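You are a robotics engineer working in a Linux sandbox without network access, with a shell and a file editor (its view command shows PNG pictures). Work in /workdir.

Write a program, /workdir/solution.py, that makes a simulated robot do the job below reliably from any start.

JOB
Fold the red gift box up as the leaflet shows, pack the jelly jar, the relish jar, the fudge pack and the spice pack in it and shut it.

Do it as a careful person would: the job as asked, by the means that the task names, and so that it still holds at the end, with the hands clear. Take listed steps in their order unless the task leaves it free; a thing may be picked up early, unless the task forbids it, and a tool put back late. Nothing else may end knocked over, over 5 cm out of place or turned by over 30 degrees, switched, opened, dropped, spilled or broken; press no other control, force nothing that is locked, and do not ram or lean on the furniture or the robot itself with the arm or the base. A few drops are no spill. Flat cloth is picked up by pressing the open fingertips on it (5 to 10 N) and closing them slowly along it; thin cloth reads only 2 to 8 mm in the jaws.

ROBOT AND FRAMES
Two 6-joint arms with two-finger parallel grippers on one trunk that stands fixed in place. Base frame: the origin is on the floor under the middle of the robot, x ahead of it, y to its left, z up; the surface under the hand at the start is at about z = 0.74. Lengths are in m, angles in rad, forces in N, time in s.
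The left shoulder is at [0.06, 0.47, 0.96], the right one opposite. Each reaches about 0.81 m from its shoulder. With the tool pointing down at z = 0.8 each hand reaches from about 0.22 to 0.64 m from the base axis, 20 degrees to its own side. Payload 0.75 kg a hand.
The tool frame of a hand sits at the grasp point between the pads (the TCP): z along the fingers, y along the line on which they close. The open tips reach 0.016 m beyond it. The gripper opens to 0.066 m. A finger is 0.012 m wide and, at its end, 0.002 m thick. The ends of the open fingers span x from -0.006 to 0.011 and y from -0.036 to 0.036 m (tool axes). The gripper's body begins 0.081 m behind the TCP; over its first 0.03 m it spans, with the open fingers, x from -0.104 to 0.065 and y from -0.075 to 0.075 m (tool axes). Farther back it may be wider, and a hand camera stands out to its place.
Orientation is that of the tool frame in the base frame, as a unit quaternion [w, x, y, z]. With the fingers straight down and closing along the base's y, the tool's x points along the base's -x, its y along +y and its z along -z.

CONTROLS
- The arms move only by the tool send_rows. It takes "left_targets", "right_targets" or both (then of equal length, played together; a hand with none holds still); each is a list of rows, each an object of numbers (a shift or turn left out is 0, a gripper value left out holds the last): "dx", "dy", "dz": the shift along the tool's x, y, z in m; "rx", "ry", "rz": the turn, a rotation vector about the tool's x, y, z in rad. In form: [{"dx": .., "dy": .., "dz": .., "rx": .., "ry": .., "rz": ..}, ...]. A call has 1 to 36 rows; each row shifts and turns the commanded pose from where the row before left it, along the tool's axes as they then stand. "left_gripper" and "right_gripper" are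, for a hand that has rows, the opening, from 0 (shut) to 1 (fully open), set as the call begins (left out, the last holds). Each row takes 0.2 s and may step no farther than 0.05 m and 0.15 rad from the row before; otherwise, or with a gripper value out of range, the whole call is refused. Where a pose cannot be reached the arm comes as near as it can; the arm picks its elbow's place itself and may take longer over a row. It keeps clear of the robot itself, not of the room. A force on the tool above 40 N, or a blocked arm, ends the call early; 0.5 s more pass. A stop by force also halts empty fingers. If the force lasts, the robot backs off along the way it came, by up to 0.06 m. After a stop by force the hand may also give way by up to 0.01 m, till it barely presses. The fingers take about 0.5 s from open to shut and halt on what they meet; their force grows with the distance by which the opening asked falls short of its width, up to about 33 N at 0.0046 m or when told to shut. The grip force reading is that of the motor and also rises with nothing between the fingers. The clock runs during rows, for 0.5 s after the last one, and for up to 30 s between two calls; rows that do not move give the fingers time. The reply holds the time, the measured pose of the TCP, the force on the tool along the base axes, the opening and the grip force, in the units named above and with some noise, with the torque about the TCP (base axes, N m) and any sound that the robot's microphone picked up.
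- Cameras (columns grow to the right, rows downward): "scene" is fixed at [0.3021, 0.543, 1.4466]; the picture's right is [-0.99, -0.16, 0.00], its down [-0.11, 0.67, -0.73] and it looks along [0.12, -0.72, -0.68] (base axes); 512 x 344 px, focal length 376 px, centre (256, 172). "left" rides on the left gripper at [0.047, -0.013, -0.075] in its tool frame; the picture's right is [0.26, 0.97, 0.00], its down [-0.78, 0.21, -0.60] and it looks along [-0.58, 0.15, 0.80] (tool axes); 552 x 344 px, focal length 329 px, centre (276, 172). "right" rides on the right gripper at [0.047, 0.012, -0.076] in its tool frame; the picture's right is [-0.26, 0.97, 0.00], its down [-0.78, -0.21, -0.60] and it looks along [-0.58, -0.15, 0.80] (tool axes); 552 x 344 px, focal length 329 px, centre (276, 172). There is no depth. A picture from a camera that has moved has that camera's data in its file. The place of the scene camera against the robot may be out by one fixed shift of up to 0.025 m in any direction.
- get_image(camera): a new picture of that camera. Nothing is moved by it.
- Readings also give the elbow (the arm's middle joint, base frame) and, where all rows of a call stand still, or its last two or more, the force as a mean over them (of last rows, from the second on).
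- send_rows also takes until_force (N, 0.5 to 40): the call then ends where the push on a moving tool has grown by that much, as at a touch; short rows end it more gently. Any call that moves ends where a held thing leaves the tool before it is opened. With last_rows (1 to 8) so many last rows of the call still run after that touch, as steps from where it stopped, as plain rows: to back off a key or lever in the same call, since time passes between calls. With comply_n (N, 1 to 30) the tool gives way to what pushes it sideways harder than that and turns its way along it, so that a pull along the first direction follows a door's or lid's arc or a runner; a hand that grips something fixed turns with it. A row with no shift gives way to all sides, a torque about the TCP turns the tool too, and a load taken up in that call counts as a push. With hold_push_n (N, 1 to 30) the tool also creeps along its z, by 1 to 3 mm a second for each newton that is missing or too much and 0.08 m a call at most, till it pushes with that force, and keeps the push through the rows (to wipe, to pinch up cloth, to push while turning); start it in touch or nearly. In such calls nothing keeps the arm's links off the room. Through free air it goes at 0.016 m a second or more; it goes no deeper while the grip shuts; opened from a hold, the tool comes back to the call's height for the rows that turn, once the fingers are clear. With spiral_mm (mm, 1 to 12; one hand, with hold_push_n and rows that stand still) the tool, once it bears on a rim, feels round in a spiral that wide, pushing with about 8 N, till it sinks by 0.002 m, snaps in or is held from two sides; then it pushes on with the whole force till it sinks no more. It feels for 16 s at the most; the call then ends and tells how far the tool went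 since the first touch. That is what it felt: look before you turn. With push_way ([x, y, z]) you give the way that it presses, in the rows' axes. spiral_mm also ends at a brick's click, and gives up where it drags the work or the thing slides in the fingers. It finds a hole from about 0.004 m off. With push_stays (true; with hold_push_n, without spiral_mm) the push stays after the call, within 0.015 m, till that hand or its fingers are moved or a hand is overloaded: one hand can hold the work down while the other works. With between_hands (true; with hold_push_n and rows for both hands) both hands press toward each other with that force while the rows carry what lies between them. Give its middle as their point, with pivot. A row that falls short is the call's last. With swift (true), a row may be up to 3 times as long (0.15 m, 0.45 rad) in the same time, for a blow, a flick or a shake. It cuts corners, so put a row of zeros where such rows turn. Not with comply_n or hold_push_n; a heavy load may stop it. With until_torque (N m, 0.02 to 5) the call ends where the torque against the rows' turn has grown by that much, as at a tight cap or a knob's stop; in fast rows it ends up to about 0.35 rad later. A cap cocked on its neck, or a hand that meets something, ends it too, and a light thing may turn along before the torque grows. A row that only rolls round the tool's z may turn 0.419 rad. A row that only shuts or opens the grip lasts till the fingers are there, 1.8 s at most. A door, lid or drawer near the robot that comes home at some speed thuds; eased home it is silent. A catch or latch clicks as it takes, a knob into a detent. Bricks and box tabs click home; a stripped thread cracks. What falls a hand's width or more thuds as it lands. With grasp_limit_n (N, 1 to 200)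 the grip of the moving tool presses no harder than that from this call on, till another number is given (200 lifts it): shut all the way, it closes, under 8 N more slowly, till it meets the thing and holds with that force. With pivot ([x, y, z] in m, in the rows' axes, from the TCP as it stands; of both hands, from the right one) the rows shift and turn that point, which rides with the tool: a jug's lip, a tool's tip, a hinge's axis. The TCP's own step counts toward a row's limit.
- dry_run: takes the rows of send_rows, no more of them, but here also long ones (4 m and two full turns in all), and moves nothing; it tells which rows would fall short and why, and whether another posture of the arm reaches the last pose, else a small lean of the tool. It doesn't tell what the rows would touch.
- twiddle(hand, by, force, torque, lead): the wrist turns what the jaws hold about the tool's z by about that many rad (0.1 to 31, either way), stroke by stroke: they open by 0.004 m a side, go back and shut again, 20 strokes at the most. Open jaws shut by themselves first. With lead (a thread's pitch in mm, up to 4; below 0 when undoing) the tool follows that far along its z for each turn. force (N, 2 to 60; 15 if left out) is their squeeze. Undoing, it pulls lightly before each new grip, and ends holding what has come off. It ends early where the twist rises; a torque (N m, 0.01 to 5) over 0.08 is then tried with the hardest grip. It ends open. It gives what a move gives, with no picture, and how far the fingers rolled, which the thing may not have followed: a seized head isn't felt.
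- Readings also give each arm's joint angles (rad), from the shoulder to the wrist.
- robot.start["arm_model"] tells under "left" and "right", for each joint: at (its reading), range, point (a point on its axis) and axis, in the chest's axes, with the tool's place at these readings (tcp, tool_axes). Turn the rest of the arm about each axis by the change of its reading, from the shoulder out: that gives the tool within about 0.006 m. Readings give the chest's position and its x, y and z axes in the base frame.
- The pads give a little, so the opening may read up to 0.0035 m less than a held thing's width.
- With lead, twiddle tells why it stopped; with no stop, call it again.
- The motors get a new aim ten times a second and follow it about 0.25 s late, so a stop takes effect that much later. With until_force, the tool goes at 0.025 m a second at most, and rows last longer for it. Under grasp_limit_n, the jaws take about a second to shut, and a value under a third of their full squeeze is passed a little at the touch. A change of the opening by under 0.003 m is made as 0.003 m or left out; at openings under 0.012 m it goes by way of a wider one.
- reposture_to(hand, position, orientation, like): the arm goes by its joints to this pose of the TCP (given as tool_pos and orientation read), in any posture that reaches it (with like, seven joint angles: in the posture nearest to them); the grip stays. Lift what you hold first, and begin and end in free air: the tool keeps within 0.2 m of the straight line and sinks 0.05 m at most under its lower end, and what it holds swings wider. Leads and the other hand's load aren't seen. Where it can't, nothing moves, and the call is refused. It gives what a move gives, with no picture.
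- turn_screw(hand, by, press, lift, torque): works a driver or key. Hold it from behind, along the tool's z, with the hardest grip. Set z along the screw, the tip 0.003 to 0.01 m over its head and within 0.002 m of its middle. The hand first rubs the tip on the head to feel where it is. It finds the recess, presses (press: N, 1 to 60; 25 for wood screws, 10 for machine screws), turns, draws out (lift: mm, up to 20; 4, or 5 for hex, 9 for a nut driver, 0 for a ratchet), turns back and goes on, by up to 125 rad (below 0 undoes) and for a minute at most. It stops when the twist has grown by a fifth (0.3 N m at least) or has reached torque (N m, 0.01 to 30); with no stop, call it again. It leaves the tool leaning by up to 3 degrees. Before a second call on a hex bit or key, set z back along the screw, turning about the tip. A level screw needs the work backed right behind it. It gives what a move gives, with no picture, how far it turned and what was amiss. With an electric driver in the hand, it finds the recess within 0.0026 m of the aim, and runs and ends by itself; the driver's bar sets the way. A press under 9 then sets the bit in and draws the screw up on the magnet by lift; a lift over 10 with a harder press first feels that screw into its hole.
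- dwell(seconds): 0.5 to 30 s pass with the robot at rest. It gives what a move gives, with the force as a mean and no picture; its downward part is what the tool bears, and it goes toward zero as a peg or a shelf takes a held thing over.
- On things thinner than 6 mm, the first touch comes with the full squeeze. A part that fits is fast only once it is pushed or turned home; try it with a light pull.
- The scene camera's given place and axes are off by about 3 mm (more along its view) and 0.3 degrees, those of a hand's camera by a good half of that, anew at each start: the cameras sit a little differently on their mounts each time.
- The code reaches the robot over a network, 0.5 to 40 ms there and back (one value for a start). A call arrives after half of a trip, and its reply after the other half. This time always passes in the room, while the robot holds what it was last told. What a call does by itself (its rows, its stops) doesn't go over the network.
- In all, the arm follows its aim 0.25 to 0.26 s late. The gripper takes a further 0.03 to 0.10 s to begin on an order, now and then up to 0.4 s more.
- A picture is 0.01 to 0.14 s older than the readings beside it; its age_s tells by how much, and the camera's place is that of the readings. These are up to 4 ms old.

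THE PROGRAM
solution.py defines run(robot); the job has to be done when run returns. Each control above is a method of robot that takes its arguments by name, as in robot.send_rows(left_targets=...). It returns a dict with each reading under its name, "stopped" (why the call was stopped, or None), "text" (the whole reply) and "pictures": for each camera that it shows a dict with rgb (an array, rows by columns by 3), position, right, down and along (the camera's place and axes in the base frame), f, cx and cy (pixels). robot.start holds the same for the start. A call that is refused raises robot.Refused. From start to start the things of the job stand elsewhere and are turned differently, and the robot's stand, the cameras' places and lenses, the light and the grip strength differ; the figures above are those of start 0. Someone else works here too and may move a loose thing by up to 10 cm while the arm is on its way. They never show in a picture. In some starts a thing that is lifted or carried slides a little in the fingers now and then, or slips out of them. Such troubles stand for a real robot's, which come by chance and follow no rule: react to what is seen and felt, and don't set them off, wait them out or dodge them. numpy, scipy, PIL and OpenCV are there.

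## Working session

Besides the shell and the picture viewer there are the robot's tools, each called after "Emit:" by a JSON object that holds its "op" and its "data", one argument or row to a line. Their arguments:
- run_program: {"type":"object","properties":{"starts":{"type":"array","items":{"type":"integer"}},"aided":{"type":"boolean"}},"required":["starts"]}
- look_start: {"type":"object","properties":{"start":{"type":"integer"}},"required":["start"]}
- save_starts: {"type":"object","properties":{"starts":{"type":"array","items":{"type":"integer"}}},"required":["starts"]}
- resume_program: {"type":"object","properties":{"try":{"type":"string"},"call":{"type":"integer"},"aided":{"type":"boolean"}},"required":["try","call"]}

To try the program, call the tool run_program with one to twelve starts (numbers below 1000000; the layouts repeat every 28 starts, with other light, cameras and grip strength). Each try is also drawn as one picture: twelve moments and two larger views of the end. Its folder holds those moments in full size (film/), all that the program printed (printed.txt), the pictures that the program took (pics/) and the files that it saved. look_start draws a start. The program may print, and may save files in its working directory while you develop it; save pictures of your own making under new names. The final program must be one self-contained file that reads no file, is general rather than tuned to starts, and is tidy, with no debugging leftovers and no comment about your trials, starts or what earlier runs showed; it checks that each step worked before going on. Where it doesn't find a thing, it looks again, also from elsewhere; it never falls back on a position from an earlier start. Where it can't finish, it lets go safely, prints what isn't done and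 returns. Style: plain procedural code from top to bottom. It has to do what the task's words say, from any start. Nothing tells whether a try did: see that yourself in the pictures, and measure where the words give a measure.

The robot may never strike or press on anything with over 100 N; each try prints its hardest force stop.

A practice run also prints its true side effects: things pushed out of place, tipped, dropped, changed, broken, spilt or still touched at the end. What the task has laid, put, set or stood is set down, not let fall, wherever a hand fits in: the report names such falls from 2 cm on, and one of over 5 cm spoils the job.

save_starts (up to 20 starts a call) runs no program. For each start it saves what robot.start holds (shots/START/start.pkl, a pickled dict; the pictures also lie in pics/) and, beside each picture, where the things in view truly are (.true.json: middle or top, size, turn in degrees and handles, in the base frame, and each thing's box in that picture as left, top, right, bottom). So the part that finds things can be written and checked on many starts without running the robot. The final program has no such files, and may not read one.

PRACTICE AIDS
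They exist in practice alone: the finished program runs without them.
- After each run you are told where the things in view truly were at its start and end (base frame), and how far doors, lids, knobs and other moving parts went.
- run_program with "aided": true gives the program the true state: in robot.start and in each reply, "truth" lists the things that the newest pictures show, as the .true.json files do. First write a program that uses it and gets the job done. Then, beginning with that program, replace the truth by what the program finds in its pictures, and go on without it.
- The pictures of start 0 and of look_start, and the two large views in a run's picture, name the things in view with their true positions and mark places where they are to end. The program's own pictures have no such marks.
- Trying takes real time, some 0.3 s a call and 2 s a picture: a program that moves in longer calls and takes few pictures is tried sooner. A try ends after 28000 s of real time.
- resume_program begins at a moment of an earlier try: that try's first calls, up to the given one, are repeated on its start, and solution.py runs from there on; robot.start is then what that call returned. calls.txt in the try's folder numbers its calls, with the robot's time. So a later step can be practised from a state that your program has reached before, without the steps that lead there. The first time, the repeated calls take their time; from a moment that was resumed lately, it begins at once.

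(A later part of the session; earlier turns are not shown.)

Emit:
{"op": "run_program", "data": {
  "starts": [40,56,57,58,59,60,61,62,63,64],
  "aided": true
}}

```text
start 40: the program ran to its end; ended at 943 s after 546 calls; force stops 0; side effects: none; picture: runs/073_start40/film.png
truly, at the start (base frame, m): red gift box middle [0.328, 0.074, 0.741], turned -103.0 degrees; jelly jar middle [0.483, 0.253, 0.76], turned -33.0 degrees; red gift box inside top [0.332, 0.074, 0.743], turned -103.0 degrees; relish jar middle [0.471, -0.144, 0.76], turned 17.0 degrees; fudge pack middle [0.503, 0.336, 0.75], turned 127.0 degrees; spice pack middle [0.592, -0.14, 0.75], turned -69.0 degrees; red gift box right back ear middle [0.394, -0.067, 0.741], turned to 0.0 degrees (shut 90.0, open 0.0); red gift box right outer wall middle [0.299, -0.053, 0.741], turned to 0.0 degrees (shut 90.0, open 0.0); red gift box right wall top middle [0.291, -0.088, 0.741], turned to 0.0 degrees (shut 90.0, open 0.0); red gift box left inner wall middle [0.373, 0.272, 0.741], turned to 0.0 degrees (shut 90.0, open 0.0); red gift box left wall top middle [0.365, 0.237, 0.741], turned to 0.0 degrees (shut 90.0, open 0.0); red gift box left back ear middle [0.449, 0.174, 0.741], turned to 0.0 degrees (shut 90.0, open 0.0); red gift box right inner wall middle [0.283, -0.123, 0.741], turned to 0.0 degrees (shut 90.0, open 0.0); red gift box left outer wall middle [0.357, 0.202, 0.741], turned to 0.0 degrees (shut 90.0, open 0.0); red gift box back wall middle [0.422, 0.053, 0.741], turned to -0.0 degrees (shut 90.0, open 0.0); red gift box right front ear middle [0.208, -0.025, 0.741], turned to -0.0 degrees (shut 90.0, open 0.0)
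truly, at the end (base frame, m): red gift box left wall top middle [0.409, 0.096, 0.807], turned to 88.9 degrees (shut 90.0, open 0.0); red gift box right wall top middle [0.414, -0.094, 0.807], turned to 88.9 degrees (shut 90.0, open 0.0); red gift box left outer wall middle [0.409, 0.099, 0.774], turned to 89.6 degrees (shut 90.0, open 0.0); red gift box right outer wall middle [0.414, -0.098, 0.774], turned to 89.6 degrees (shut 90.0, open 0.0); red gift box left inner wall middle [0.409, 0.092, 0.775], turned to 90.5 degrees (shut 90.0, open 0.0); red gift box left lid wing middle [0.409, 0.087, 0.78], turned to 90.8 degrees (shut 90.0, open 0.0); red gift box right inner wall middle [0.414, -0.091, 0.775], turned to 90.4 degrees (shut 90.0, open 0.0); red gift box right lid wing middle [0.414, -0.085, 0.78], turned to 92.8 degrees (shut 90.0, open 0.0); red gift box front wall middle [0.347, -0.001, 0.774], turned to 89.2 degrees (shut 90.0, open 0.0); red gift box lid middle [0.412, 0.001, 0.804], turned to 90.9 degrees (shut 90.0, open 0.0); red gift box back wall middle [0.475, 0.002, 0.774], turned to 91.1 degrees (shut 90.0, open 0.0)
truly, parts that move: red gift box right back ear turns from 90 (shut) to 0 (open) degrees: 0 at the start, -6.8 to 149.1 on the way, 89.6 at the end; red gift box right outer wall turns from 90 (shut) to 0 (open) degrees: 0 at the start, -1.5 to 90.4 on the way, 89.6 at the end; red gift box right wall top turns from 90 (shut) to 0 (open) degrees: 0 at the start, -0.2 to 98.6 on the way, 88.9 at the end; red gift box left inner wall turns from 90 (shut) to 0 (open) degrees: 0 at the start, -7.8 to 109 on the way, 90.5 at the end; red gift box left wall top turns from 90 (shut) to 0 (open) degrees: 0 at the start, -9 to 99.2 on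 the way, 88.9 at the end; red gift box left back ear turns from 90 (shut) to 0 (open) degrees: 0 at the start, -26.6 to 144.7 on the way, 89.6 at the end; red gift box right inner wall turns from 90 (shut) to 0 (open) degrees: 0 at the start, 0 to 110.3 on the way, 90.4 at the end; red gift box left outer wall turns from 90 (shut) to 0 (open) degrees: 0 at the start, -2.6 to 90.4 on the way, 89.6 at the end
The box is folded, packed and shut.

start 56: the program ran to its end; ended at 870 s after 493 calls; force stops 0; side effects: none; picture: runs/073_start56/film.png
truly, at the start (base frame, m): red gift box middle [0.337, -0.051, 0.741], turned -105.0 degrees; jelly jar middle [0.534, 0.167, 0.76], turned 33.0 degrees; red gift box inside top [0.341, -0.052, 0.743], turned -105.0 degrees; relish jar middle [0.53, -0.334, 0.76], turned 94.0 degrees; spice pack middle [0.619, -0.318, 0.75], turned 56.0 degrees; red gift box right lid wing middle [0.495, -0.208, 0.741], turned to 0.0 degrees (shut 90.0, open 0.0); red gift box right back ear middle [0.397, -0.195, 0.741], turned to 0.0 degrees (shut 90.0, open 0.0); red gift box right inner wall middle [0.285, -0.247, 0.741], turned to 0.0 degrees (shut 90.0, open 0.0); red gift box right wall top middle [0.294, -0.212, 0.741], turned to 0.0 degrees (shut 90.0, open 0.0); red gift box right outer wall middle [0.303, -0.178, 0.741], turned to 0.0 degrees (shut 90.0, open 0.0); red gift box lid middle [0.522, -0.1, 0.741], turned to -0.0 degrees (shut 90.0, open 0.0); red gift box back wall middle [0.43, -0.076, 0.741], turned to -0.0 degrees (shut 90.0, open 0.0); red gift box tuck flap middle [0.61, -0.123, 0.741], turned to -0.0 degrees (shut 90.0, open 0.0); red gift box right front ear middle [0.213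, -0.146, 0.741], turned to -0.0 degrees (shut 90.0, open 0.0); red gift box left lid wing middle [0.551, 0.008, 0.741], turned to 0.0 degrees (shut 90.0, open 0.0); red gift box front wall middle [0.244, -0.027, 0.741], turned to 0.0 degrees (shut 90.0, open 0.0)
truly, at the end (base frame, m): red gift box left wall top middle [0.418, 0.098, 0.807], turned to 88.4 degrees (shut 90.0, open 0.0); red gift box right wall top middle [0.427, -0.092, 0.807], turned to 87.2 degrees (shut 90.0, open 0.0); red gift box left outer wall middle [0.418, 0.102, 0.774], turned to 89.6 degrees (shut 90.0, open 0.0); red gift box left lid wing middle [0.418, 0.09, 0.781], turned to 89.3 degrees (shut 90.0, open 0.0); red gift box right outer wall middle [0.427, -0.095, 0.774], turned to 89.6 degrees (shut 90.0, open 0.0); red gift box right inner wall middle [0.427, -0.088, 0.775], turned to 92.2 degrees (shut 90.0, open 0.0); red gift box right lid wing middle [0.426, -0.082, 0.781], turned to 94.1 degrees (shut 90.0, open 0.0); red gift box front wall middle [0.358, 0.0, 0.774], turned to 89.2 degrees (shut 90.0, open 0.0); red gift box lid middle [0.423, 0.003, 0.806], turned to 89.6 degrees (shut 90.0, open 0.0); red gift box back wall middle [0.486, 0.006, 0.774], turned to 91.1 degrees (shut 90.0, open 0.0)
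truly, parts that move: red gift box right lid wing turns from 90 (shut) to 0 (open) degrees: 0 at the start, 0 to 157.7 on the way, 94.1 at the end; red gift box right back ear turns from 90 (shut) to 0 (open) degrees: 0 at the start, -5.8 to 147 on the way, 89.6 at the end; red gift box right inner wall turns from 90 (shut) to 0 (open) degrees: 0 at the start, 0 to 111.1 on the way, 92.2 at the end; red gift box right wall top turns from 90 (shut) to 0 (open) degrees: 0 at the start, -0.2 to 93.6 on the way, 87.2 at the end; red gift box right outer wall turns from 90 (shut) to 0 (open) degrees: 0 at the start, -1.5 to 90.5 on the way, 89.6 at the end; red gift box lid turns from 90 (shut) to 0 (open) degrees: -0 at the start, -2.9 to 89.6 on the way, 89.6 at the end; red gift box back wall turns from 90 (shut) to 0 (open) degrees: -0 at the start, -0 to 138.4 on the way, 91.1 at the end; red gift box tuck flap turns from 90 (shut) to 0 (open) degrees: -0 at the start, -0 to 125.1 on the way, 91 at the end
The box is folded, packed and shut.

start 57: the program ran to its end; ended at 902 s after 518 calls; force stops 0; side effects: none; picture: runs/073_start57/film.png
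truly, at the start (base frame, m): red gift box middle [0.314, 0.014, 0.741], turned -66.0 degrees; jelly jar middle [0.642, 0.187, 0.76], turned 97.0 degrees; red gift box inside top [0.317, 0.016, 0.743], turned -66.0 degrees; relish jar middle [0.423, -0.268, 0.76], turned -130.0 degrees; fudge pack middle [0.393, 0.317, 0.75], turned -166.0 degrees; spice pack middle [0.576, -0.092, 0.75], turned -80.0 degrees; red gift box right inner wall middle [0.396, -0.17, 0.741], turned to 0.0 degrees (shut 90.0, open 0.0); red gift box right wall top middle [0.382, -0.138, 0.741], turned to 0.0 degrees (shut 90.0, open 0.0); red gift box right outer wall middle [0.367, -0.105, 0.741], turned to 0.0 degrees (shut 90.0, open 0.0); red gift box right front ear middle [0.277, -0.138, 0.741], turned to -0.0 degrees (shut 90.0, open 0.0); red gift box right back ear middle [0.451, -0.06, 0.741], turned to 0.0 degrees (shut 90.0, open 0.0); red gift box front wall middle [0.226, -0.025, 0.741], turned to 0.0 degrees (shut 90.0, open 0.0); red gift box right lid wing middle [0.535, -0.009, 0.741], turned to 0.0 degrees (shut 90.0, open 0.0); red gift box back wall middle [0.402, 0.054, 0.741], turned to -0.0 degrees (shut 90.0, open 0.0); red gift box left back ear middle [0.35, 0.166, 0.741], turned to 0.0 degrees (shut 90.0, open 0.0); red gift box left outer wall middle [0.26, 0.134, 0.741], turned to 0.0 degrees (shut 90.0, open 0.0)
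truly, at the end (base frame, m): red gift box right wall top middle [0.42, -0.098, 0.807], turned to 89.1 degrees (shut 90.0, open 0.0); red gift box left wall top middle [0.421, 0.092, 0.807], turned to 88.8 degrees (shut 90.0, open 0.0); red gift box right outer wall middle [0.42, -0.102, 0.774], turned to 89.6 degrees (shut 90.0, open 0.0); red gift box right inner wall middle [0.42, -0.094, 0.775], turned to 90.3 degrees (shut 90.0, open 0.0); red gift box right lid wing middle [0.42, -0.09, 0.78], turned to 89.4 degrees (shut 90.0, open 0.0); red gift box left outer wall middle [0.421, 0.095, 0.774], turned to 89.6 degrees (shut 90.0, open 0.0); red gift box left lid wing middle [0.421, 0.084, 0.78], turned to 89.1 degrees (shut 90.0, open 0.0); red gift box left inner wall middle [0.421, 0.088, 0.775], turned to 90.5 degrees (shut 90.0, open 0.0); red gift box front wall middle [0.356, -0.003, 0.774], turned to 89.2 degrees (shut 90.0, open 0.0); red gift box lid middle [0.421, -0.003, 0.804], turned to 90.9 degrees (shut 90.0, open 0.0); red gift box back wall middle [0.484, -0.003, 0.774], turned to 91.1 degrees (shut 90.0, open 0.0)
truly, parts that move: red gift box right inner wall turns from 90 (shut) to 0 (open) degrees: 0 at the start, -5.5 to 109 on the way, 90.3 at the end; red gift box right wall top turns from 90 (shut) to 0 (open) degrees: 0 at the start, -7.1 to 98.5 on the way, 89.1 at the end; red gift box right outer wall turns from 90 (shut) to 0 (open) degrees: 0 at the start, -2.5 to 90.4 on the way, 89.6 at the end; red gift box right front ear turns from 90 (shut) to 0 (open) degrees: -0 at the start, -31.2 to 151.4 on the way, 89.6 at the end; red gift box right back ear turns from 90 (shut) to 0 (open) degrees: 0 at the start, -6.9 to 147.1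 on the way, 89.6 at the end; red gift box front wall turns from 90 (shut) to 0 (open) degrees: 0 at the start, 0 to 92.1 on the way, 89.2 at the end; red gift box right lid wing turns from 90 (shut) to 0 (open) degrees: 0 at the start, 0 to 150.1 on the way, 89.4 at the end; red gift box back wall turns from 90 (shut) to 0 (open) degrees: -0 at the start, -0 to 139.3 on the way, 91.1 at the end
The box is folded, packed and shut.

start 58: the program ran to its end; ended at 950 s after 551 calls; force stops 0; side effects: none; picture: runs/073_start58/film.png
truly, at the start (base frame, m): red gift box middle [0.343, -0.144, 0.741], turned -112.0 degrees; jelly jar middle [0.469, 0.103, 0.76], turned 49.0 degrees; red gift box inside top [0.347, -0.145, 0.743], turned -112.0 degrees; relish jar middle [0.433, -0.344, 0.76], turned -154.0 degrees; fudge pack middle [0.409, 0.249, 0.75], turned -97.0 degrees; spice pack middle [0.668, -0.338, 0.75], turned 107.0 degrees; red gift box left front ear middle [0.301, 0.006, 0.741], turned to -0.0 degrees (shut 90.0, open 0.0); red gift box left inner wall middle [0.419, 0.044, 0.741], turned to 0.0 degrees (shut 90.0, open 0.0); red gift box left wall top middle [0.406, 0.011, 0.741], turned to 0.0 degrees (shut 90.0, open 0.0); red gift box left outer wall middle [0.392, -0.022, 0.741], turned to 0.0 degrees (shut 90.0, open 0.0); red gift box right lid wing middle [0.48, -0.319, 0.741], turned to 0.0 degrees (shut 90.0, open 0.0); red gift box right back ear middle [0.386, -0.294, 0.741], turned to 0.0 degrees (shut 90.0, open 0.0); red gift box left back ear middle [0.478, -0.065, 0.741], turned to 0.0 degrees (shut 90.0, open 0.0); red gift box right inner wall middle [0.268, -0.331, 0.741], turned to 0.0 degrees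 (shut 90.0, open 0.0); red gift box right wall top middle [0.281, -0.299, 0.741], turned to 0.0 degrees (shut 90.0, open 0.0); red gift box front wall middle [0.254, -0.108, 0.741], turned to 0.0 degrees (shut 90.0, open 0.0)
truly, at the end (base frame, m): red gift box middle [0.427, 0.0, 0.741], turned -89.0 degrees; red gift box right wall top middle [0.428, -0.095, 0.807], turned to 86.5 degrees (shut 90.0, open 0.0); red gift box left wall top middle [0.426, 0.096, 0.807], turned to 87.9 degrees (shut 90.0, open 0.0); red gift box right outer wall middle [0.428, -0.098, 0.774], turned to 89.6 degrees (shut 90.0, open 0.0); red gift box right inner wall middle [0.428, -0.091, 0.775], turned to 92.8 degrees (shut 90.0, open 0.0); red gift box right lid wing middle [0.428, -0.085, 0.78], turned to 92.4 degrees (shut 90.0, open 0.0); red gift box left outer wall middle [0.426, 0.099, 0.774], turned to 89.6 degrees (shut 90.0, open 0.0); red gift box left inner wall middle [0.426, 0.092, 0.775], turned to 91.5 degrees (shut 90.0, open 0.0); red gift box left lid wing middle [0.426, 0.087, 0.78], turned to 91.8 degrees (shut 90.0, open 0.0); red gift box front wall middle [0.363, 0.0, 0.774], turned to 89.3 degrees (shut 90.0, open 0.0); red gift box lid middle [0.427, 0.0, 0.804], turned to 90.9 degrees (shut 90.0, open 0.0); red gift box back wall middle [0.491, 0.001, 0.774], turned to 91.1 degrees (shut 90.0, open 0.0)
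truly, parts that move: red gift box left front ear turns from 90 (shut) to 0 (open) degrees: -0 at the start, -20.6 to 159.8 on the way, 89.9 at the end; red gift box left inner wall turns from 90 (shut) to 0 (open) degrees: 0 at the start, -10.5 to 111.8 on the way, 91.5 at the end; red gift box left wall top turns from 90 (shut) to 0 (open) degrees: 0 at the start, -8.2 to 99.1 on the way, 87.9 at the end; red gift box left outer wall turns from 90 (shut) to 0 (open) degrees: 0 at the start, -4.3 to 90.4 on the way, 89.6 at the end; red gift box right lid wing turns from 90 (shut) to 0 (open) degrees: 0 at the start, 0 to 154.9 on the way, 92.4 at the end; red gift box right back ear turns from 90 (shut) to 0 (open) degrees: 0 at the start, -7.8 to 147.1 on the way, 89.6 at the end; red gift box left back ear turns from 90 (shut) to 0 (open) degrees: 0 at the start, -28.5 to 148.6 on the way, 89.6 at the end; red gift box right inner wall turns from 90 (shut) to 0 (open) degrees: 0 at the start, 0 to 109.5 on the way, 92.8 at the end
The box is folded, packed and shut.

start 59: the program ran to its end; ended at 940 s after 555 calls; force stops 0; side effects: none; picture: runs/073_start59/film.png
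truly, at the start (base frame, m): red gift box middle [0.305, -0.045, 0.741], turned -96.0 degrees; jelly jar middle [0.422, 0.243, 0.76], turned 3.0 degrees; red gift box inside top [0.309, -0.046, 0.743], turned -96.0 degrees; relish jar middle [0.455, -0.271, 0.76], turned 12.0 degrees; fudge pack middle [0.574, 0.194, 0.75], turned 5.0 degrees; spice pack middle [0.546, -0.253, 0.75], turned -39.0 degrees; red gift box left inner wall middle [0.327, 0.156, 0.741], turned to 0.0 degrees (shut 90.0, open 0.0); red gift box left wall top middle [0.323, 0.121, 0.741], turned to 0.0 degrees (shut 90.0, open 0.0); red gift box right outer wall middle [0.291, -0.176, 0.741], turned to 0.0 degrees (shut 90.0, open 0.0); red gift box left outer wall middle [0.319, 0.085, 0.741], turned to 0.0 degrees (shut 90.0, open 0.0); red gift box right back ear middle [0.386, -0.179, 0.741], turned to 0.0 degrees (shut 90.0, open 0.0); red gift box right wall top middle [0.287, -0.211, 0.741], turned to 0.0 degrees (shut 90.0, open 0.0); red gift box right inner wall middle [0.283, -0.246, 0.741], turned to 0.0 degrees (shut 90.0, open 0.0); red gift box left front ear middle [0.224, 0.088, 0.741], turned to -0.0 degrees (shut 90.0, open 0.0); red gift box left back ear middle [0.413, 0.067, 0.741], turned to 0.0 degrees (shut 90.0, open 0.0); red gift box back wall middle [0.401, -0.056, 0.741], turned to -0.0 degrees (shut 90.0, open 0.0)
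truly, at the end (base frame, m): red gift box left wall top middle [0.428, 0.098, 0.807], turned to 88.0 degrees (shut 90.0, open 0.0); red gift box right wall top middle [0.429, -0.093, 0.807], turned to 87.7 degrees (shut 90.0, open 0.0); red gift box left outer wall middle [0.428, 0.101, 0.774], turned to 89.6 degrees (shut 90.0, open 0.0); red gift box right outer wall middle [0.429, -0.096, 0.774], turned to 89.6 degrees (shut 90.0, open 0.0); red gift box left inner wall middle [0.428, 0.094, 0.775], turned to 91.4 degrees (shut 90.0, open 0.0); red gift box left lid wing middle [0.428, 0.088, 0.78], turned to 93.9 degrees (shut 90.0, open 0.0); red gift box right inner wall middle [0.429, -0.089, 0.775], turned to 91.6 degrees (shut 90.0, open 0.0); red gift box right lid wing middle [0.429, -0.083, 0.78], turned to 92.4 degrees (shut 90.0, open 0.0); red gift box front wall middle [0.364, 0.002, 0.774], turned to 89.2 degrees (shut 90.0, open 0.0); red gift box lid middle [0.428, 0.003, 0.804], turned to 90.9 degrees (shut 90.0, open 0.0); red gift box back wall middle [0.491, 0.003, 0.774], turned to 91.2 degrees (shut 90.0, open 0.0)
truly, parts that move: red gift box left inner wall turns from 90 (shut) to 0 (open) degrees: 0 at the start, -8.8 to 109.3 on the way, 91.4 at the end; red gift box left wall top turns from 90 (shut) to 0 (open) degrees: 0 at the start, -10.7 to 99.1 on the way, 88 at the end; red gift box right outer wall turns from 90 (shut) to 0 (open) degrees: 0 at the start, -2 to 90.4 on the way, 89.6 at the end; red gift box left outer wall turns from 90 (shut) to 0 (open) degrees: 0 at the start, -2.5 to 90.4 on the way, 89.6 at the end; red gift box right back ear turns from 90 (shut) to 0 (open) degrees: 0 at the start, -6.8 to 145.1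 on the way, 89.6 at the end; red gift box right wall top turns from 90 (shut) to 0 (open) degrees: 0 at the start, -0.3 to 99.4 on the way, 87.7 at the end; red gift box right inner wall turns from 90 (shut) to 0 (open) degrees: 0 at the start, 0 to 111.1 on the way, 91.6 at the end; red gift box left front ear turns from 90 (shut) to 0 (open) degrees: -0 at the start, -21.7 to 158.8 on the way, 89.7 at the end
The box is folded, packed and shut.

start 60: the program ran to its end; ended at 896 s after 506 calls; force stops 0; side effects: none; picture: runs/073_start60/film.png
truly, at the start (base frame, m): red gift box middle [0.252, -0.02, 0.741], turned -120.0 degrees; jelly jar middle [0.39, 0.263, 0.76], turned 112.0 degrees; red gift box inside top [0.256, -0.022, 0.743], turned -120.0 degrees; relish jar middle [0.524, -0.3, 0.76], turned -80.0 degrees; fudge pack middle [0.552, 0.02, 0.75], turned -60.0 degrees; spice pack middle [0.583, -0.193, 0.75], turned -73.0 degrees; red gift box right lid wing middle [0.362, -0.213, 0.741], turned to 0.0 degrees (shut 90.0, open 0.0); red gift box lid middle [0.418, -0.117, 0.741], turned to -0.0 degrees (shut 90.0, open 0.0); red gift box right back ear middle [0.272, -0.175, 0.741], turned to 0.0 degrees (shut 90.0, open 0.0); red gift box tuck flap middle [0.496, -0.163, 0.741], turned to -0.0 degrees (shut 90.0, open 0.0); red gift box back wall middle [0.336, -0.069, 0.741], turned to -0.0 degrees (shut 90.0, open 0.0); red gift box left lid wing middle [0.475, -0.021, 0.741], turned to 0.0 degrees (shut 90.0, open 0.0); red gift box right outer wall middle [0.186, -0.133, 0.741], turned to 0.0 degrees (shut 90.0, open 0.0); red gift box left outer wall middle [0.318, 0.093, 0.741], turned to 0.0 degrees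 (shut 90.0, open 0.0); red gift box right wall top middle [0.168, -0.164, 0.741], turned to 0.0 degrees (shut 90.0, open 0.0); red gift box left wall top middle [0.337, 0.124, 0.741], turned to 0.0 degrees (shut 90.0, open 0.0)
truly, at the end (base frame, m): red gift box right wall top middle [0.432, -0.097, 0.807], turned to 86.5 degrees (shut 90.0, open 0.0); red gift box left wall top middle [0.426, 0.094, 0.807], turned to 88.7 degrees (shut 90.0, open 0.0); red gift box right outer wall middle [0.432, -0.1, 0.774], turned to 89.6 degrees (shut 90.0, open 0.0); red gift box left outer wall middle [0.426, 0.097, 0.774], turned to 89.6 degrees (shut 90.0, open 0.0); red gift box right inner wall middle [0.432, -0.093, 0.775], turned to 92.9 degrees (shut 90.0, open 0.0); red gift box right lid wing middle [0.432, -0.087, 0.78], turned to 92.5 degrees (shut 90.0, open 0.0); red gift box left inner wall middle [0.426, 0.09, 0.775], turned to 90.6 degrees (shut 90.0, open 0.0); red gift box left lid wing middle [0.427, 0.085, 0.78], turned to 92.0 degrees (shut 90.0, open 0.0); red gift box front wall middle [0.365, -0.004, 0.774], turned to 89.2 degrees (shut 90.0, open 0.0); red gift box lid middle [0.429, -0.002, 0.804], turned to 90.9 degrees (shut 90.0, open 0.0); red gift box back wall middle [0.492, 0.0, 0.774], turned to 91.2 degrees (shut 90.0, open 0.0)
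truly, parts that move: red gift box right lid wing turns from 90 (shut) to 0 (open) degrees: 0 at the start, 0 to 155 on the way, 92.5 at the end; red gift box lid turns from 90 (shut) to 0 (open) degrees: -0 at the start, -3.3 to 90.9 on the way, 90.9 at the end; red gift box right back ear turns from 90 (shut) to 0 (open) degrees: 0 at the start, -6.4 to 151.6 on the way, 89.6 at the end; red gift box tuck flap turns from 90 (shut) to 0 (open) degrees: -0 at the start, -0 to 129.1 on the way, 88.7 at the end; red gift box back wall turns from 90 (shut) to 0 (open) degrees: -0 at the start, -0 to 138.8 on the way, 91.2 at the end; red gift box left lid wing turns from 90 (shut) to 0 (open) degrees: 0 at the start, -0.3 to 154.2 on the way, 92 at the end; red gift box right outer wall turns from 90 (shut) to 0 (open) degrees: 0 at the start, -2.3 to 90.4 on the way, 89.6 at the end; red gift box left outer wall turns from 90 (shut) to 0 (open) degrees: 0 at the start, -3.9 to 90.4 on the way, 89.6 at the end
The box is folded, packed and shut.

start 61: the program ran to its end; ended at 255 s after 176 calls; force stops 1, the hardest at 40 N; side effects: none; picture: runs/073_start61/film.png
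truly, at the start (base frame, m): red gift box middle [0.246, -0.046, 0.741], turned -88.0 degrees; jelly jar middle [0.417, 0.182, 0.76], turned 75.0 degrees; red gift box inside top [0.25, -0.046, 0.743], turned -88.0 degrees; relish jar middle [0.369, -0.316, 0.76], turned 7.0 degrees; fudge pack middle [0.49, 0.31, 0.75], turned -153.0 degrees; spice pack middle [0.448, -0.261, 0.75], turned -39.0 degrees; red gift box left outer wall middle [0.241, 0.085, 0.741], turned to 0.0 degrees (shut 90.0, open 0.0); red gift box left back ear middle [0.336, 0.081, 0.741], turned to 0.0 degrees (shut 90.0, open 0.0); red gift box left wall top middle [0.24, 0.121, 0.741], turned to 0.0 degrees (shut 90.0, open 0.0); red gift box left inner wall middle [0.238, 0.156, 0.741], turned to 0.0 degrees (shut 90.0, open 0.0); red gift box right back ear middle [0.346, -0.166, 0.741], turned to 0.0 degrees (shut 90.0, open 0.0); red gift box right outer wall middle [0.252, -0.177, 0.741], turned to 0.0 degrees (shut 90.0, open 0.0); red gift box right wall top middle [0.253, -0.213, 0.741], turned to 0.0 degrees (shut 90.0, open 0.0); red gift box right inner wall middle [0.255, -0.248, 0.741], turned to 0.0 degrees (shut 90.0, open 0.0); red gift box back wall middle [0.343, -0.042, 0.741], turned to -0.0 degrees (shut 90.0, open 0.0); red gift box left lid wing middle [0.434, 0.073, 0.741], turned to 0.0 degrees (shut 90.0, open 0.0)
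truly, at the end (base frame, m): red gift box middle [0.375, 0.007, 0.741], turned -110.0 degrees; jelly jar middle [0.607, 0.311, 0.76], turned 98.0 degrees; relish jar middle [0.597, -0.245, 0.76], turned 3.0 degrees; fudge pack middle [0.514, 0.344, 0.75], turned -170.0 degrees; spice pack middle [0.583, -0.319, 0.75], turned -9.0 degrees; red gift box right inner wall middle [0.307, -0.184, 0.742], turned to 0.0 degrees (shut 90.0, open 0.0); red gift box left front ear middle [0.328, 0.155, 0.742], turned to 1.2 degrees (shut 90.0, open 0.0); red gift box right wall top middle [0.319, -0.15, 0.742], turned to -0.0 degrees (shut 90.0, open 0.0); red gift box right lid wing middle [0.467, -0.145, 0.847], turned to 0.2 degrees (shut 90.0, open 0.0); red gift box right back ear middle [0.411, -0.138, 0.767], turned to -0.6 degrees (shut 90.0, open 0.0); red gift box left inner wall middle [0.444, 0.197, 0.743], turned to 0.0 degrees (shut 90.0, open 0.0); red gift box right outer wall middle [0.331, -0.117, 0.742], turned to 0.0 degrees (shut 90.0, open 0.0); red gift box left wall top middle [0.432, 0.163, 0.742], turned to 1.2 degrees (shut 90.0, open 0.0); red gift box left outer wall middle [0.42, 0.13, 0.742], turned to 0.3 degrees (shut 90.0, open 0.0); red gift box right front ear middle [0.244, -0.077, 0.742], turned to 0.8 degrees (shut 90.0, open 0.0); red gift box left back ear middle [0.485, 0.096, 0.774], turned to 23.3 degrees (shut 90.0, open 0.0)
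truly, parts that move: red gift box left outer wall turns from 90 (shut) to 0 (open) degrees: 0 at the start, 0 to 2.1 on the way, 0.3 at the end; red gift box left back ear turns from 90 (shut) to 0 (open) degrees: 0 at the start, -0.1 to 106.8 on the way, 23.3 at the end; red gift box left wall top turns from 90 (shut) to 0 (open) degrees: 0 at the start, 0 to 1.3 on the way, 1.2 at the end; red gift box left inner wall turns from 90 (shut) to 0 (open) degrees: 0 at the start, 0 to 0 on the way, 0 at the end; red gift box right back ear turns from 90 (shut) to 0 (open) degrees: 0 at the start, -0.6 to 0.1 on the way, -0.6 at the end; red gift box right outer wall turns from 90 (shut) to 0 (open) degrees: 0 at the start, -5.7 to 0.1 on the way, 0 at the end; red gift box right wall top turns from 90 (shut) to 0 (open) degrees: 0 at the start, -0.1 to 0.5 on the way, -0 at the end; red gift box right inner wall turns from 90 (shut) to 0 (open) degrees: 0 at the start, 0 to 0.8 on the way, 0 at the end
Stopped: the back wall does not stay up. Not done: fold the box; pack the jars and the packs; shut the lid.

start 62: the program ran to its end; ended at 512 s after 254 calls; force stops 1, the hardest at 40 N; side effects: none; picture: runs/073_start62/film.png
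truly, at the start (base frame, m): red gift box middle [0.261, 0.029, 0.741], turned -84.0 degrees; jelly jar middle [0.406, 0.22, 0.76], turned 19.0 degrees; red gift box inside top [0.265, 0.029, 0.743], turned -84.0 degrees; relish jar middle [0.394, -0.228, 0.76], turned -144.0 degrees; fudge pack middle [0.581, 0.224, 0.75], turned -32.0 degrees; spice pack middle [0.478, -0.177, 0.75], turned 113.0 degrees; red gift box left back ear middle [0.344, 0.161, 0.741], turned to 0.0 degrees (shut 90.0, open 0.0); red gift box left lid wing middle [0.442, 0.158, 0.741], turned to 0.0 degrees (shut 90.0, open 0.0); red gift box left outer wall middle [0.249, 0.159, 0.741], turned to 0.0 degrees (shut 90.0, open 0.0); red gift box left wall top middle [0.245, 0.195, 0.741], turned to 0.0 degrees (shut 90.0, open 0.0); red gift box left inner wall middle [0.242, 0.23, 0.741], turned to 0.0 degrees (shut 90.0, open 0.0); red gift box back wall middle [0.358, 0.038, 0.741], turned to -0.0 degrees (shut 90.0, open 0.0); red gift box lid middle [0.452, 0.048, 0.741], turned to -0.0 degrees (shut 90.0, open 0.0); red gift box right outer wall middle [0.274, -0.101, 0.741], turned to 0.0 degrees (shut 90.0, open 0.0); red gift box right wall top middle [0.278, -0.137, 0.741], turned to 0.0 degrees (shut 90.0, open 0.0); red gift box tuck flap middle [0.543, 0.057, 0.741], turned to -0.0 degrees (shut 90.0, open 0.0)
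truly, at the end (base frame, m): red gift box middle [0.421, 0.007, 0.741], turned -91.0 degrees; jelly jar middle [0.493, 0.341, 0.76], turned 37.0 degrees; red gift box inside top [0.425, 0.007, 0.743], turned -91.0 degrees; relish jar middle [0.668, -0.251, 0.76], turned -139.0 degrees; fudge pack middle [0.581, 0.224, 0.75], turned -32.0 degrees; spice pack middle [0.589, -0.236, 0.75], turned 179.0 degrees; red gift box right inner wall middle [0.417, -0.196, 0.742], turned to 0.1 degrees (shut 90.0, open 0.0); red gift box left inner wall middle [0.425, 0.209, 0.742], turned to 0.1 degrees (shut 90.0, open 0.0); red gift box right wall top middle [0.417, -0.16, 0.742], turned to -0.1 degrees (shut 90.0, open 0.0); red gift box left wall top middle [0.424, 0.173, 0.742], turned to -0.1 degrees (shut 90.0, open 0.0); red gift box left front ear middle [0.386, 0.1, 0.774], turned to 93.7 degrees (shut 90.0, open 0.0); red gift box right front ear middle [0.382, -0.088, 0.774], turned to 89.7 degrees (shut 90.0, open 0.0); red gift box left outer wall middle [0.423, 0.138, 0.742], turned to 0.3 degrees (shut 90.0, open 0.0); red gift box right outer wall middle [0.418, -0.124, 0.742], turned to 0.1 degrees (shut 90.0, open 0.0); red gift box left back ear middle [0.491, 0.106, 0.783], turned to 79.2 degrees (shut 90.0, open 0.0); red gift box right back ear middle [0.506, -0.119, 0.762], turned to -1.5 degrees (shut 90.0, open 0.0)
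truly, parts that move: red gift box left back ear turns from 90 (shut) to 0 (open) degrees: 0 at the start, -6.7 to 133.9 on the way, 79.2 at the end; red gift box left lid wing turns from 90 (shut) to 0 (open) degrees: 0 at the start, 0 to 0.3 on the way, 0.2 at the end; red gift box left outer wall turns from 90 (shut) to 0 (open) degrees: 0 at the start, -3.5 to 1 on the way, 0.3 at the end; red gift box left wall top turns from 90 (shut) to 0 (open) degrees: 0 at the start, -0.3 to 1.2 on the way, -0.1 at the end; red gift box left inner wall turns from 90 (shut) to 0 (open) degrees: 0 at the start, 0 to 1.7 on the way, 0.1 at the end; red gift box back wall turns from 90 (shut) to 0 (open) degrees: -0 at the start, -0 to 115.3 on the way, 42.4 at the end; red gift box lid turns from 90 (shut) to 0 (open) degrees: -0 at the start, -0 to 0.4 on the way, 0.1 at the end; red gift box right outer wall turns from 90 (shut) to 0 (open) degrees: 0 at the start, -3.4 to 0.8 on the way, 0.1 at the end
Stopped: the right ears do not stay in. Not done: fold the box; pack the jars and the packs; shut the lid.

start 63: the program ran to its end; ended at 1004 s after 588 calls; force stops 2, the hardest at 40 N; side effects: none; picture: runs/073_start63/film.png
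truly, at the start (base frame, m): red gift box middle [0.279, 0.069, 0.741], turned -111.0 degrees; jelly jar middle [0.488, 0.238, 0.76], turned -173.0 degrees; red gift box inside top [0.283, 0.067, 0.743], turned -111.0 degrees; relish jar middle [0.524, -0.275, 0.76], turned 70.0 degrees; fudge pack middle [0.499, 0.313, 0.75], turned 53.0 degrees; spice pack middle [0.311, -0.254, 0.75], turned 51.0 degrees; red gift box right back ear middle [0.324, -0.081, 0.741], turned to 0.0 degrees (shut 90.0, open 0.0); red gift box right lid wing middle [0.419, -0.104, 0.741], turned to 0.0 degrees (shut 90.0, open 0.0); red gift box right outer wall middle [0.232, -0.053, 0.741], turned to 0.0 degrees (shut 90.0, open 0.0); red gift box back wall middle [0.369, 0.034, 0.741], turned to -0.0 degrees (shut 90.0, open 0.0); red gift box right wall top middle [0.219, -0.087, 0.741], turned to 0.0 degrees (shut 90.0, open 0.0); red gift box right inner wall middle [0.207, -0.12, 0.741], turned to 0.0 degrees (shut 90.0, open 0.0); red gift box lid middle [0.458, 0.0, 0.741], turned to -0.0 degrees (shut 90.0, open 0.0); red gift box left outer wall middle [0.326, 0.191, 0.741], turned to 0.0 degrees (shut 90.0, open 0.0); red gift box left wall top middle [0.339, 0.225, 0.741], turned to 0.0 degrees (shut 90.0, open 0.0); red gift box left back ear middle [0.412, 0.15, 0.741], turned to 0.0 degrees (shut 90.0, open 0.0)
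truly, at the end (base frame, m): red gift box left wall top middle [0.41, 0.099, 0.807], turned to 86.8 degrees (shut 90.0, open 0.0); red gift box right wall top middle [0.426, -0.09, 0.807], turned to 88.1 degrees (shut 90.0, open 0.0); red gift box left outer wall middle [0.41, 0.103, 0.774], turned to 89.6 degrees (shut 90.0, open 0.0); red gift box left inner wall middle [0.41, 0.095, 0.775], turned to 92.6 degrees (shut 90.0, open 0.0); red gift box left lid wing middle [0.411, 0.091, 0.78], turned to 90.0 degrees (shut 90.0, open 0.0); red gift box right outer wall middle [0.426, -0.094, 0.774], turned to 89.6 degrees (shut 90.0, open 0.0); red gift box right inner wall middle [0.425, -0.087, 0.775], turned to 91.2 degrees (shut 90.0, open 0.0); red gift box right lid wing middle [0.425, -0.08, 0.78], turned to 95.3 degrees (shut 90.0, open 0.0); red gift box front wall middle [0.354, -0.001, 0.774], turned to 89.2 degrees (shut 90.0, open 0.0); red gift box lid middle [0.418, 0.004, 0.804], turned to 90.9 degrees (shut 90.0, open 0.0); red gift box back wall middle [0.481, 0.01, 0.774], turned to 91.2 degrees (shut 90.0, open 0.0)
truly, parts that move: red gift box right back ear turns from 90 (shut) to 0 (open) degrees: 0 at the start, -8.2 to 152.5 on the way, 89.6 at the end; red gift box right lid wing turns from 90 (shut) to 0 (open) degrees: 0 at the start, 0 to 161.1 on the way, 95.3 at the end; red gift box right outer wall turns from 90 (shut) to 0 (open) degrees: 0 at the start, -4.2 to 90.4 on the way, 89.6 at the end; red gift box back wall turns from 90 (shut) to 0 (open) degrees: -0 at the start, -0 to 139.8 on the way, 91.2 at the end; red gift box right wall top turns from 90 (shut) to 0 (open) degrees: 0 at the start, -8.2 to 98.2 on the way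, 88.1 at the end; red gift box right inner wall turns from 90 (shut) to 0 (open) degrees: 0 at the start, -6.4 to 105.8 on the way, 91.2 at the end; red gift box lid turns from 90 (shut) to 0 (open) degrees: -0 at the start, -3.8 to 90.9 on the way, 90.9 at the end; red gift box left outer wall turns from 90 (shut) to 0 (open) degrees: 0 at the start, -4.5 to 90.4 on the way, 89.6 at the end
The box is folded, packed and shut.

start 64: the program ran to its end; ended at 222 s after 145 calls; force stops 1, the hardest at 40 N; side effects: none; picture: runs/073_start64/film.png
truly, at the start (base frame, m): red gift box middle [0.313, 0.049, 0.741], turned -93.0 degrees; jelly jar middle [0.411, 0.368, 0.76], turned -17.0 degrees; red gift box inside top [0.317, 0.049, 0.743], turned -93.0 degrees; relish jar middle [0.425, -0.154, 0.76], turned 55.0 degrees; fudge pack middle [0.491, 0.259, 0.75], turned -37.0 degrees; spice pack middle [0.544, -0.162, 0.75], turned 83.0 degrees; red gift box left back ear middle [0.416, 0.167, 0.741], turned to 0.0 degrees (shut 90.0, open 0.0); red gift box left inner wall middle [0.325, 0.251, 0.741], turned to 0.0 degrees (shut 90.0, open 0.0); red gift box left wall top middle [0.323, 0.215, 0.741], turned to 0.0 degrees (shut 90.0, open 0.0); red gift box right outer wall middle [0.305, -0.082, 0.741], turned to 0.0 degrees (shut 90.0, open 0.0); red gift box left outer wall middle [0.321, 0.18, 0.741], turned to 0.0 degrees (shut 90.0, open 0.0); red gift box right back ear middle [0.401, -0.08, 0.741], turned to 0.0 degrees (shut 90.0, open 0.0); red gift box right wall top middle [0.303, -0.118, 0.741], turned to 0.0 degrees (shut 90.0, open 0.0); red gift box left lid wing middle [0.512, 0.148, 0.741], turned to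 0.0 degrees (shut 90.0, open 0.0); red gift box back wall middle [0.41, 0.043, 0.741], turned to -0.0 degrees (shut 90.0, open 0.0); red gift box right inner wall middle [0.301, -0.153, 0.741], turned to 0.0 degrees (shut 90.0, open 0.0)
truly, at the end (base frame, m): red gift box middle [0.435, 0.001, 0.741], turned -92.0 degrees; jelly jar middle [0.427, 0.426, 0.76], turned -8.0 degrees; red gift box inside top [0.439, 0.001, 0.743], turned -92.0 degrees; relish jar middle [0.659, -0.245, 0.76], turned 35.0 degrees; fudge pack middle [0.514, 0.364, 0.75], turned 11.0 degrees; spice pack middle [0.585, -0.243, 0.75], turned -2.0 degrees; red gift box left front ear middle [0.344, 0.128, 0.742], turned to 1.3 degrees (shut 90.0, open 0.0); red gift box left inner wall middle [0.441, 0.203, 0.743], turned to 1.1 degrees (shut 90.0, open 0.0); red gift box right inner wall middle [0.428, -0.201, 0.742], turned to 0.0 degrees (shut 90.0, open 0.0); red gift box right front ear middle [0.335, -0.119, 0.742], turned to 0.6 degrees (shut 90.0, open 0.0); red gift box left wall top middle [0.44, 0.168, 0.742], turned to 0.9 degrees (shut 90.0, open 0.0); red gift box right wall top middle [0.429, -0.165, 0.742], turned to 0.1 degrees (shut 90.0, open 0.0); red gift box left outer wall middle [0.439, 0.132, 0.742], turned to 0.1 degrees (shut 90.0, open 0.0); red gift box right outer wall middle [0.43, -0.13, 0.742], turned to 0.0 degrees (shut 90.0, open 0.0); red gift box left back ear middle [0.511, 0.121, 0.773], turned to 20.8 degrees (shut 90.0, open 0.0); red gift box right back ear middle [0.511, -0.125, 0.768], turned to -0.3 degrees (shut 90.0, open 0.0)
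truly, parts that move: red gift box left back ear turns from 90 (shut) to 0 (open) degrees: 0 at the start, 0 to 104.9 on the way, 20.8 at the end; red gift box left inner wall turns from 90 (shut) to 0 (open) degrees: 0 at the start, 0 to 1.7 on the way, 1.1 at the end; red gift box left wall top turns from 90 (shut) to 0 (open) degrees: 0 at the start, 0 to 7.5 on the way, 0.9 at the end; red gift box right outer wall turns from 90 (shut) to 0 (open) degrees: 0 at the start, 0 to 0.2 on the way, 0 at the end; red gift box left outer wall turns from 90 (shut) to 0 (open) degrees: 0 at the start, 0 to 2.1 on the way, 0.1 at the end; red gift box right back ear turns from 90 (shut) to 0 (open) degrees: 0 at the start, -0.3 to 0.1 on the way, -0.3 at the end; red gift box right wall top turns from 90 (shut) to 0 (open) degrees: 0 at the start, -0.1 to 0.1 on the way, 0.1 at the end; red gift box left lid wing turns from 90 (shut) to 0 (open) degrees: 0 at the start, -8.3 to 0.3 on the way, -8.2 at the end
Stopped: the back wall does not stay up. Not done: fold the box; pack the jars and the packs; shut the lid.
```

```bash
cd /workdir; for s in 61 62 64; do echo "--- $s"; awk '/== flat/{f=1} f' runs/073_start$s/dev.txt | cut -c1-230 | head -24; done; echo; grep -h -E '! call' runs/073_start63/dev.txt | cut -c1-200
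```

```text
--- 61
129 169s == flat  | 279 -4 742 y1 t0
   see 134 look share 0.84 err [-0.2 -0.4 -0.6] 
136 180s   butt [ 90.  153.8   0. ] g66.1 [-9. 21.  8.]  | 279 -4 742 y1 t0
138 184s   up [89.7 78.1 58.4] g65.3 [-8.  6.  7.] lbe=107 | 279 -4 742 y1 t0
   see 142 look share 0.92 err [ 2.6  1.3 -1.5] *lbe+4
146 197s   pinch [103.8 109.6  17.4] g2.0 [-10.   7.   6.] lbe=49 | 279 -4 742 y1 t0
   ! call 152 ['fold_tray', '<lambda>', 'fold_wall'] ['stopped in row 22 (right hand): the force on the tool passed its limit at 40 N (the readings are from after the stop); the commanded pose is now the measured one']
154 224s   held [-47.3 116.8  46. ] g2.3 [ 1.  1. -2.] back=56 lbe=30 | 292 0 742 y-1 t0
   see 174 find_box share 0.70 err [ 0.   1.8 -0.4] *back-0 lbe-16 lw+6
176 255s END back=55? lbe=23 lw=-5? | 375 7 741 y-20 t0
--- 62
92 121s == flat  | 281 1 742 y0 t0
   see 97 look share 0.86 err [-0.9 -0.4  0.5] 
99 131s   butt [ 89.4 152.1  -0.1] g66.0 [-11.  22.  12.]  | 281 2 742 y0 t0
101 135s   up [91.4 78.7 59.2] g65.0 [-8.  8.  9.] lbe=104 | 282 2 742 y-1 t0
   see 105 look share 0.80 err [ 0.3 -0.6  0.9] *lbe-2
109 149s   pinch [105.3 109.   17.1] g1.8 [-14.   8.   7.] lbe=47 | 282 2 742 y-1 t0
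   ! call 114 ['fold_tray', '<lambda>', 'fold_wall'] ['stopped in row 5 (right hand): the force on the tool passed its limit at 40 N (the readings are from after the stop); the commanded pose is now the measured one']
116 178s   held [ 45.1 120.9  42.1] g1.8 [ 0. -1. -1.] back=115 lbe=-6 | 407 15 743 y-7 t0
   BAD 124 find_box share 0.84 err [-1.3 -0.2  0.3] *back-26
124 192s == back lbe=12? | 406 14 742 y-7 t0
   see 134 find_box share 0.83 err [-1.6  0.2  1.1] back-27
134 204s   dragged lbe=12 | 420 5 742 y-2 t0
134 204s == work lbe=12 | 420 5 742 y-2 t0
   see 139 look share 0.78 err [-1.4  0.5  1.2] 
141 214s   butt [-88.8 154.    1.4] g66.0 [ -9. -23.  14.] back=62? lbe=12 | 420 5 742 y-2 t0
143 219s   up [-87.5  67.   42.7] g66.0 [ -7. -11.   3.] back=62 lbe=12 rfe=126 | 420 5 742 y-2 t0
   see 147 look share 0.75 err [-1.3  0.7  1.3] *rfe-2
151 229s   pinch [-103.8   98.    23. ] g1.8 [-2. -7.  6.] back=62? lbe=12 rfe=80 | 421 5 742 y-1 t0
158 259s   held [-32.7 112.4  32.6] g3.1 [-3. -4.  7.] back=62? lfe=-26 lbe=12 rfe=-30 | 423 6 742 y-1 t0
   see 166 find_box share 0.80 err [-2.9  0.8  0.3] *front-1 lfe+11
166 273s == front back=62? lfe=-12 lbe=12 rfe=7 | 420 7 742 y-1 t0
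169 281s   pinch [-63.1  46.8  38.5] g1.8 [-4. -4.  3.] back=61 lfe=-12 lbe=12? rfe=7 | 421 7 742 y-1 t0
   see 172 look share 0.77 err [-3.2  1.6  0.3] lfe+11
177 307s   over [48.3 57.  23.2] g0.0 [-6.  5.  2.] back=33 lfe=-12 lbe=134 rfe=7 | 421 6 742 y-2 t0
--- 64
110 148s == flat  | 290 8 741 y-3 t0
   see 115 look share 0.80 err [0.6 0.  0.9] 
117 159s   butt [ 89.9 152.7   1.2] g65.9 [-5. 16. 10.]  | 290 8 742 y-3 t0
119 163s   up [92.5 78.7 60.3] g65.5 [-9.  9.  6.] lbe=105 | 292 9 742 y-4 t0
   see 123 look share 0.87 err [1.4 1.3 0.2] *lbe-1
127 176s   pinch [106.1 108.3  18.9] g1.8 [-14.   8.   6.] lbe=48 | 292 9 742 y-4 t0
   ! call 133 ['fold_tray', '<lambda>', 'fold_wall'] ['stopped in row 14 (right hand): the force on the tool passed its limit at 40 N (the readings are from after the stop); the commanded pose is now the measured one']
135 202s   held [-49.9 102.2  39.7] g2.0 [-4.  2.  3.] back=32 lbe=40 | 290 9 743 y-4 t0
   BAD 143 find_box share 0.79 err [-2.5  2.8  0.3] *back-35 lbe-14 lw+7
145 222s END lbe=21 lw=-8? | 435 1 741 y-2 t0

   ! call 292 ['lift_side', 'prise', 'move'] ['stopped in row 5 (right hand): the force on the tool passed its limit at 40 N (the readings are from after the stop); the commanded pose is now the measu
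   ! call 351 ['<lambda>', 'lock_side', 'move'] ['heard: click, click']
   ! call 366 ['lift_side', 'prise', 'move'] ['stopped in row 4 (left hand): the force on the tool passed its limit at 40 N (the readings are from after the stop); the commanded pose is now the measur
   ! call 398 ['<lambda>', 'lock_side', 'move'] ['heard: click, click']
```

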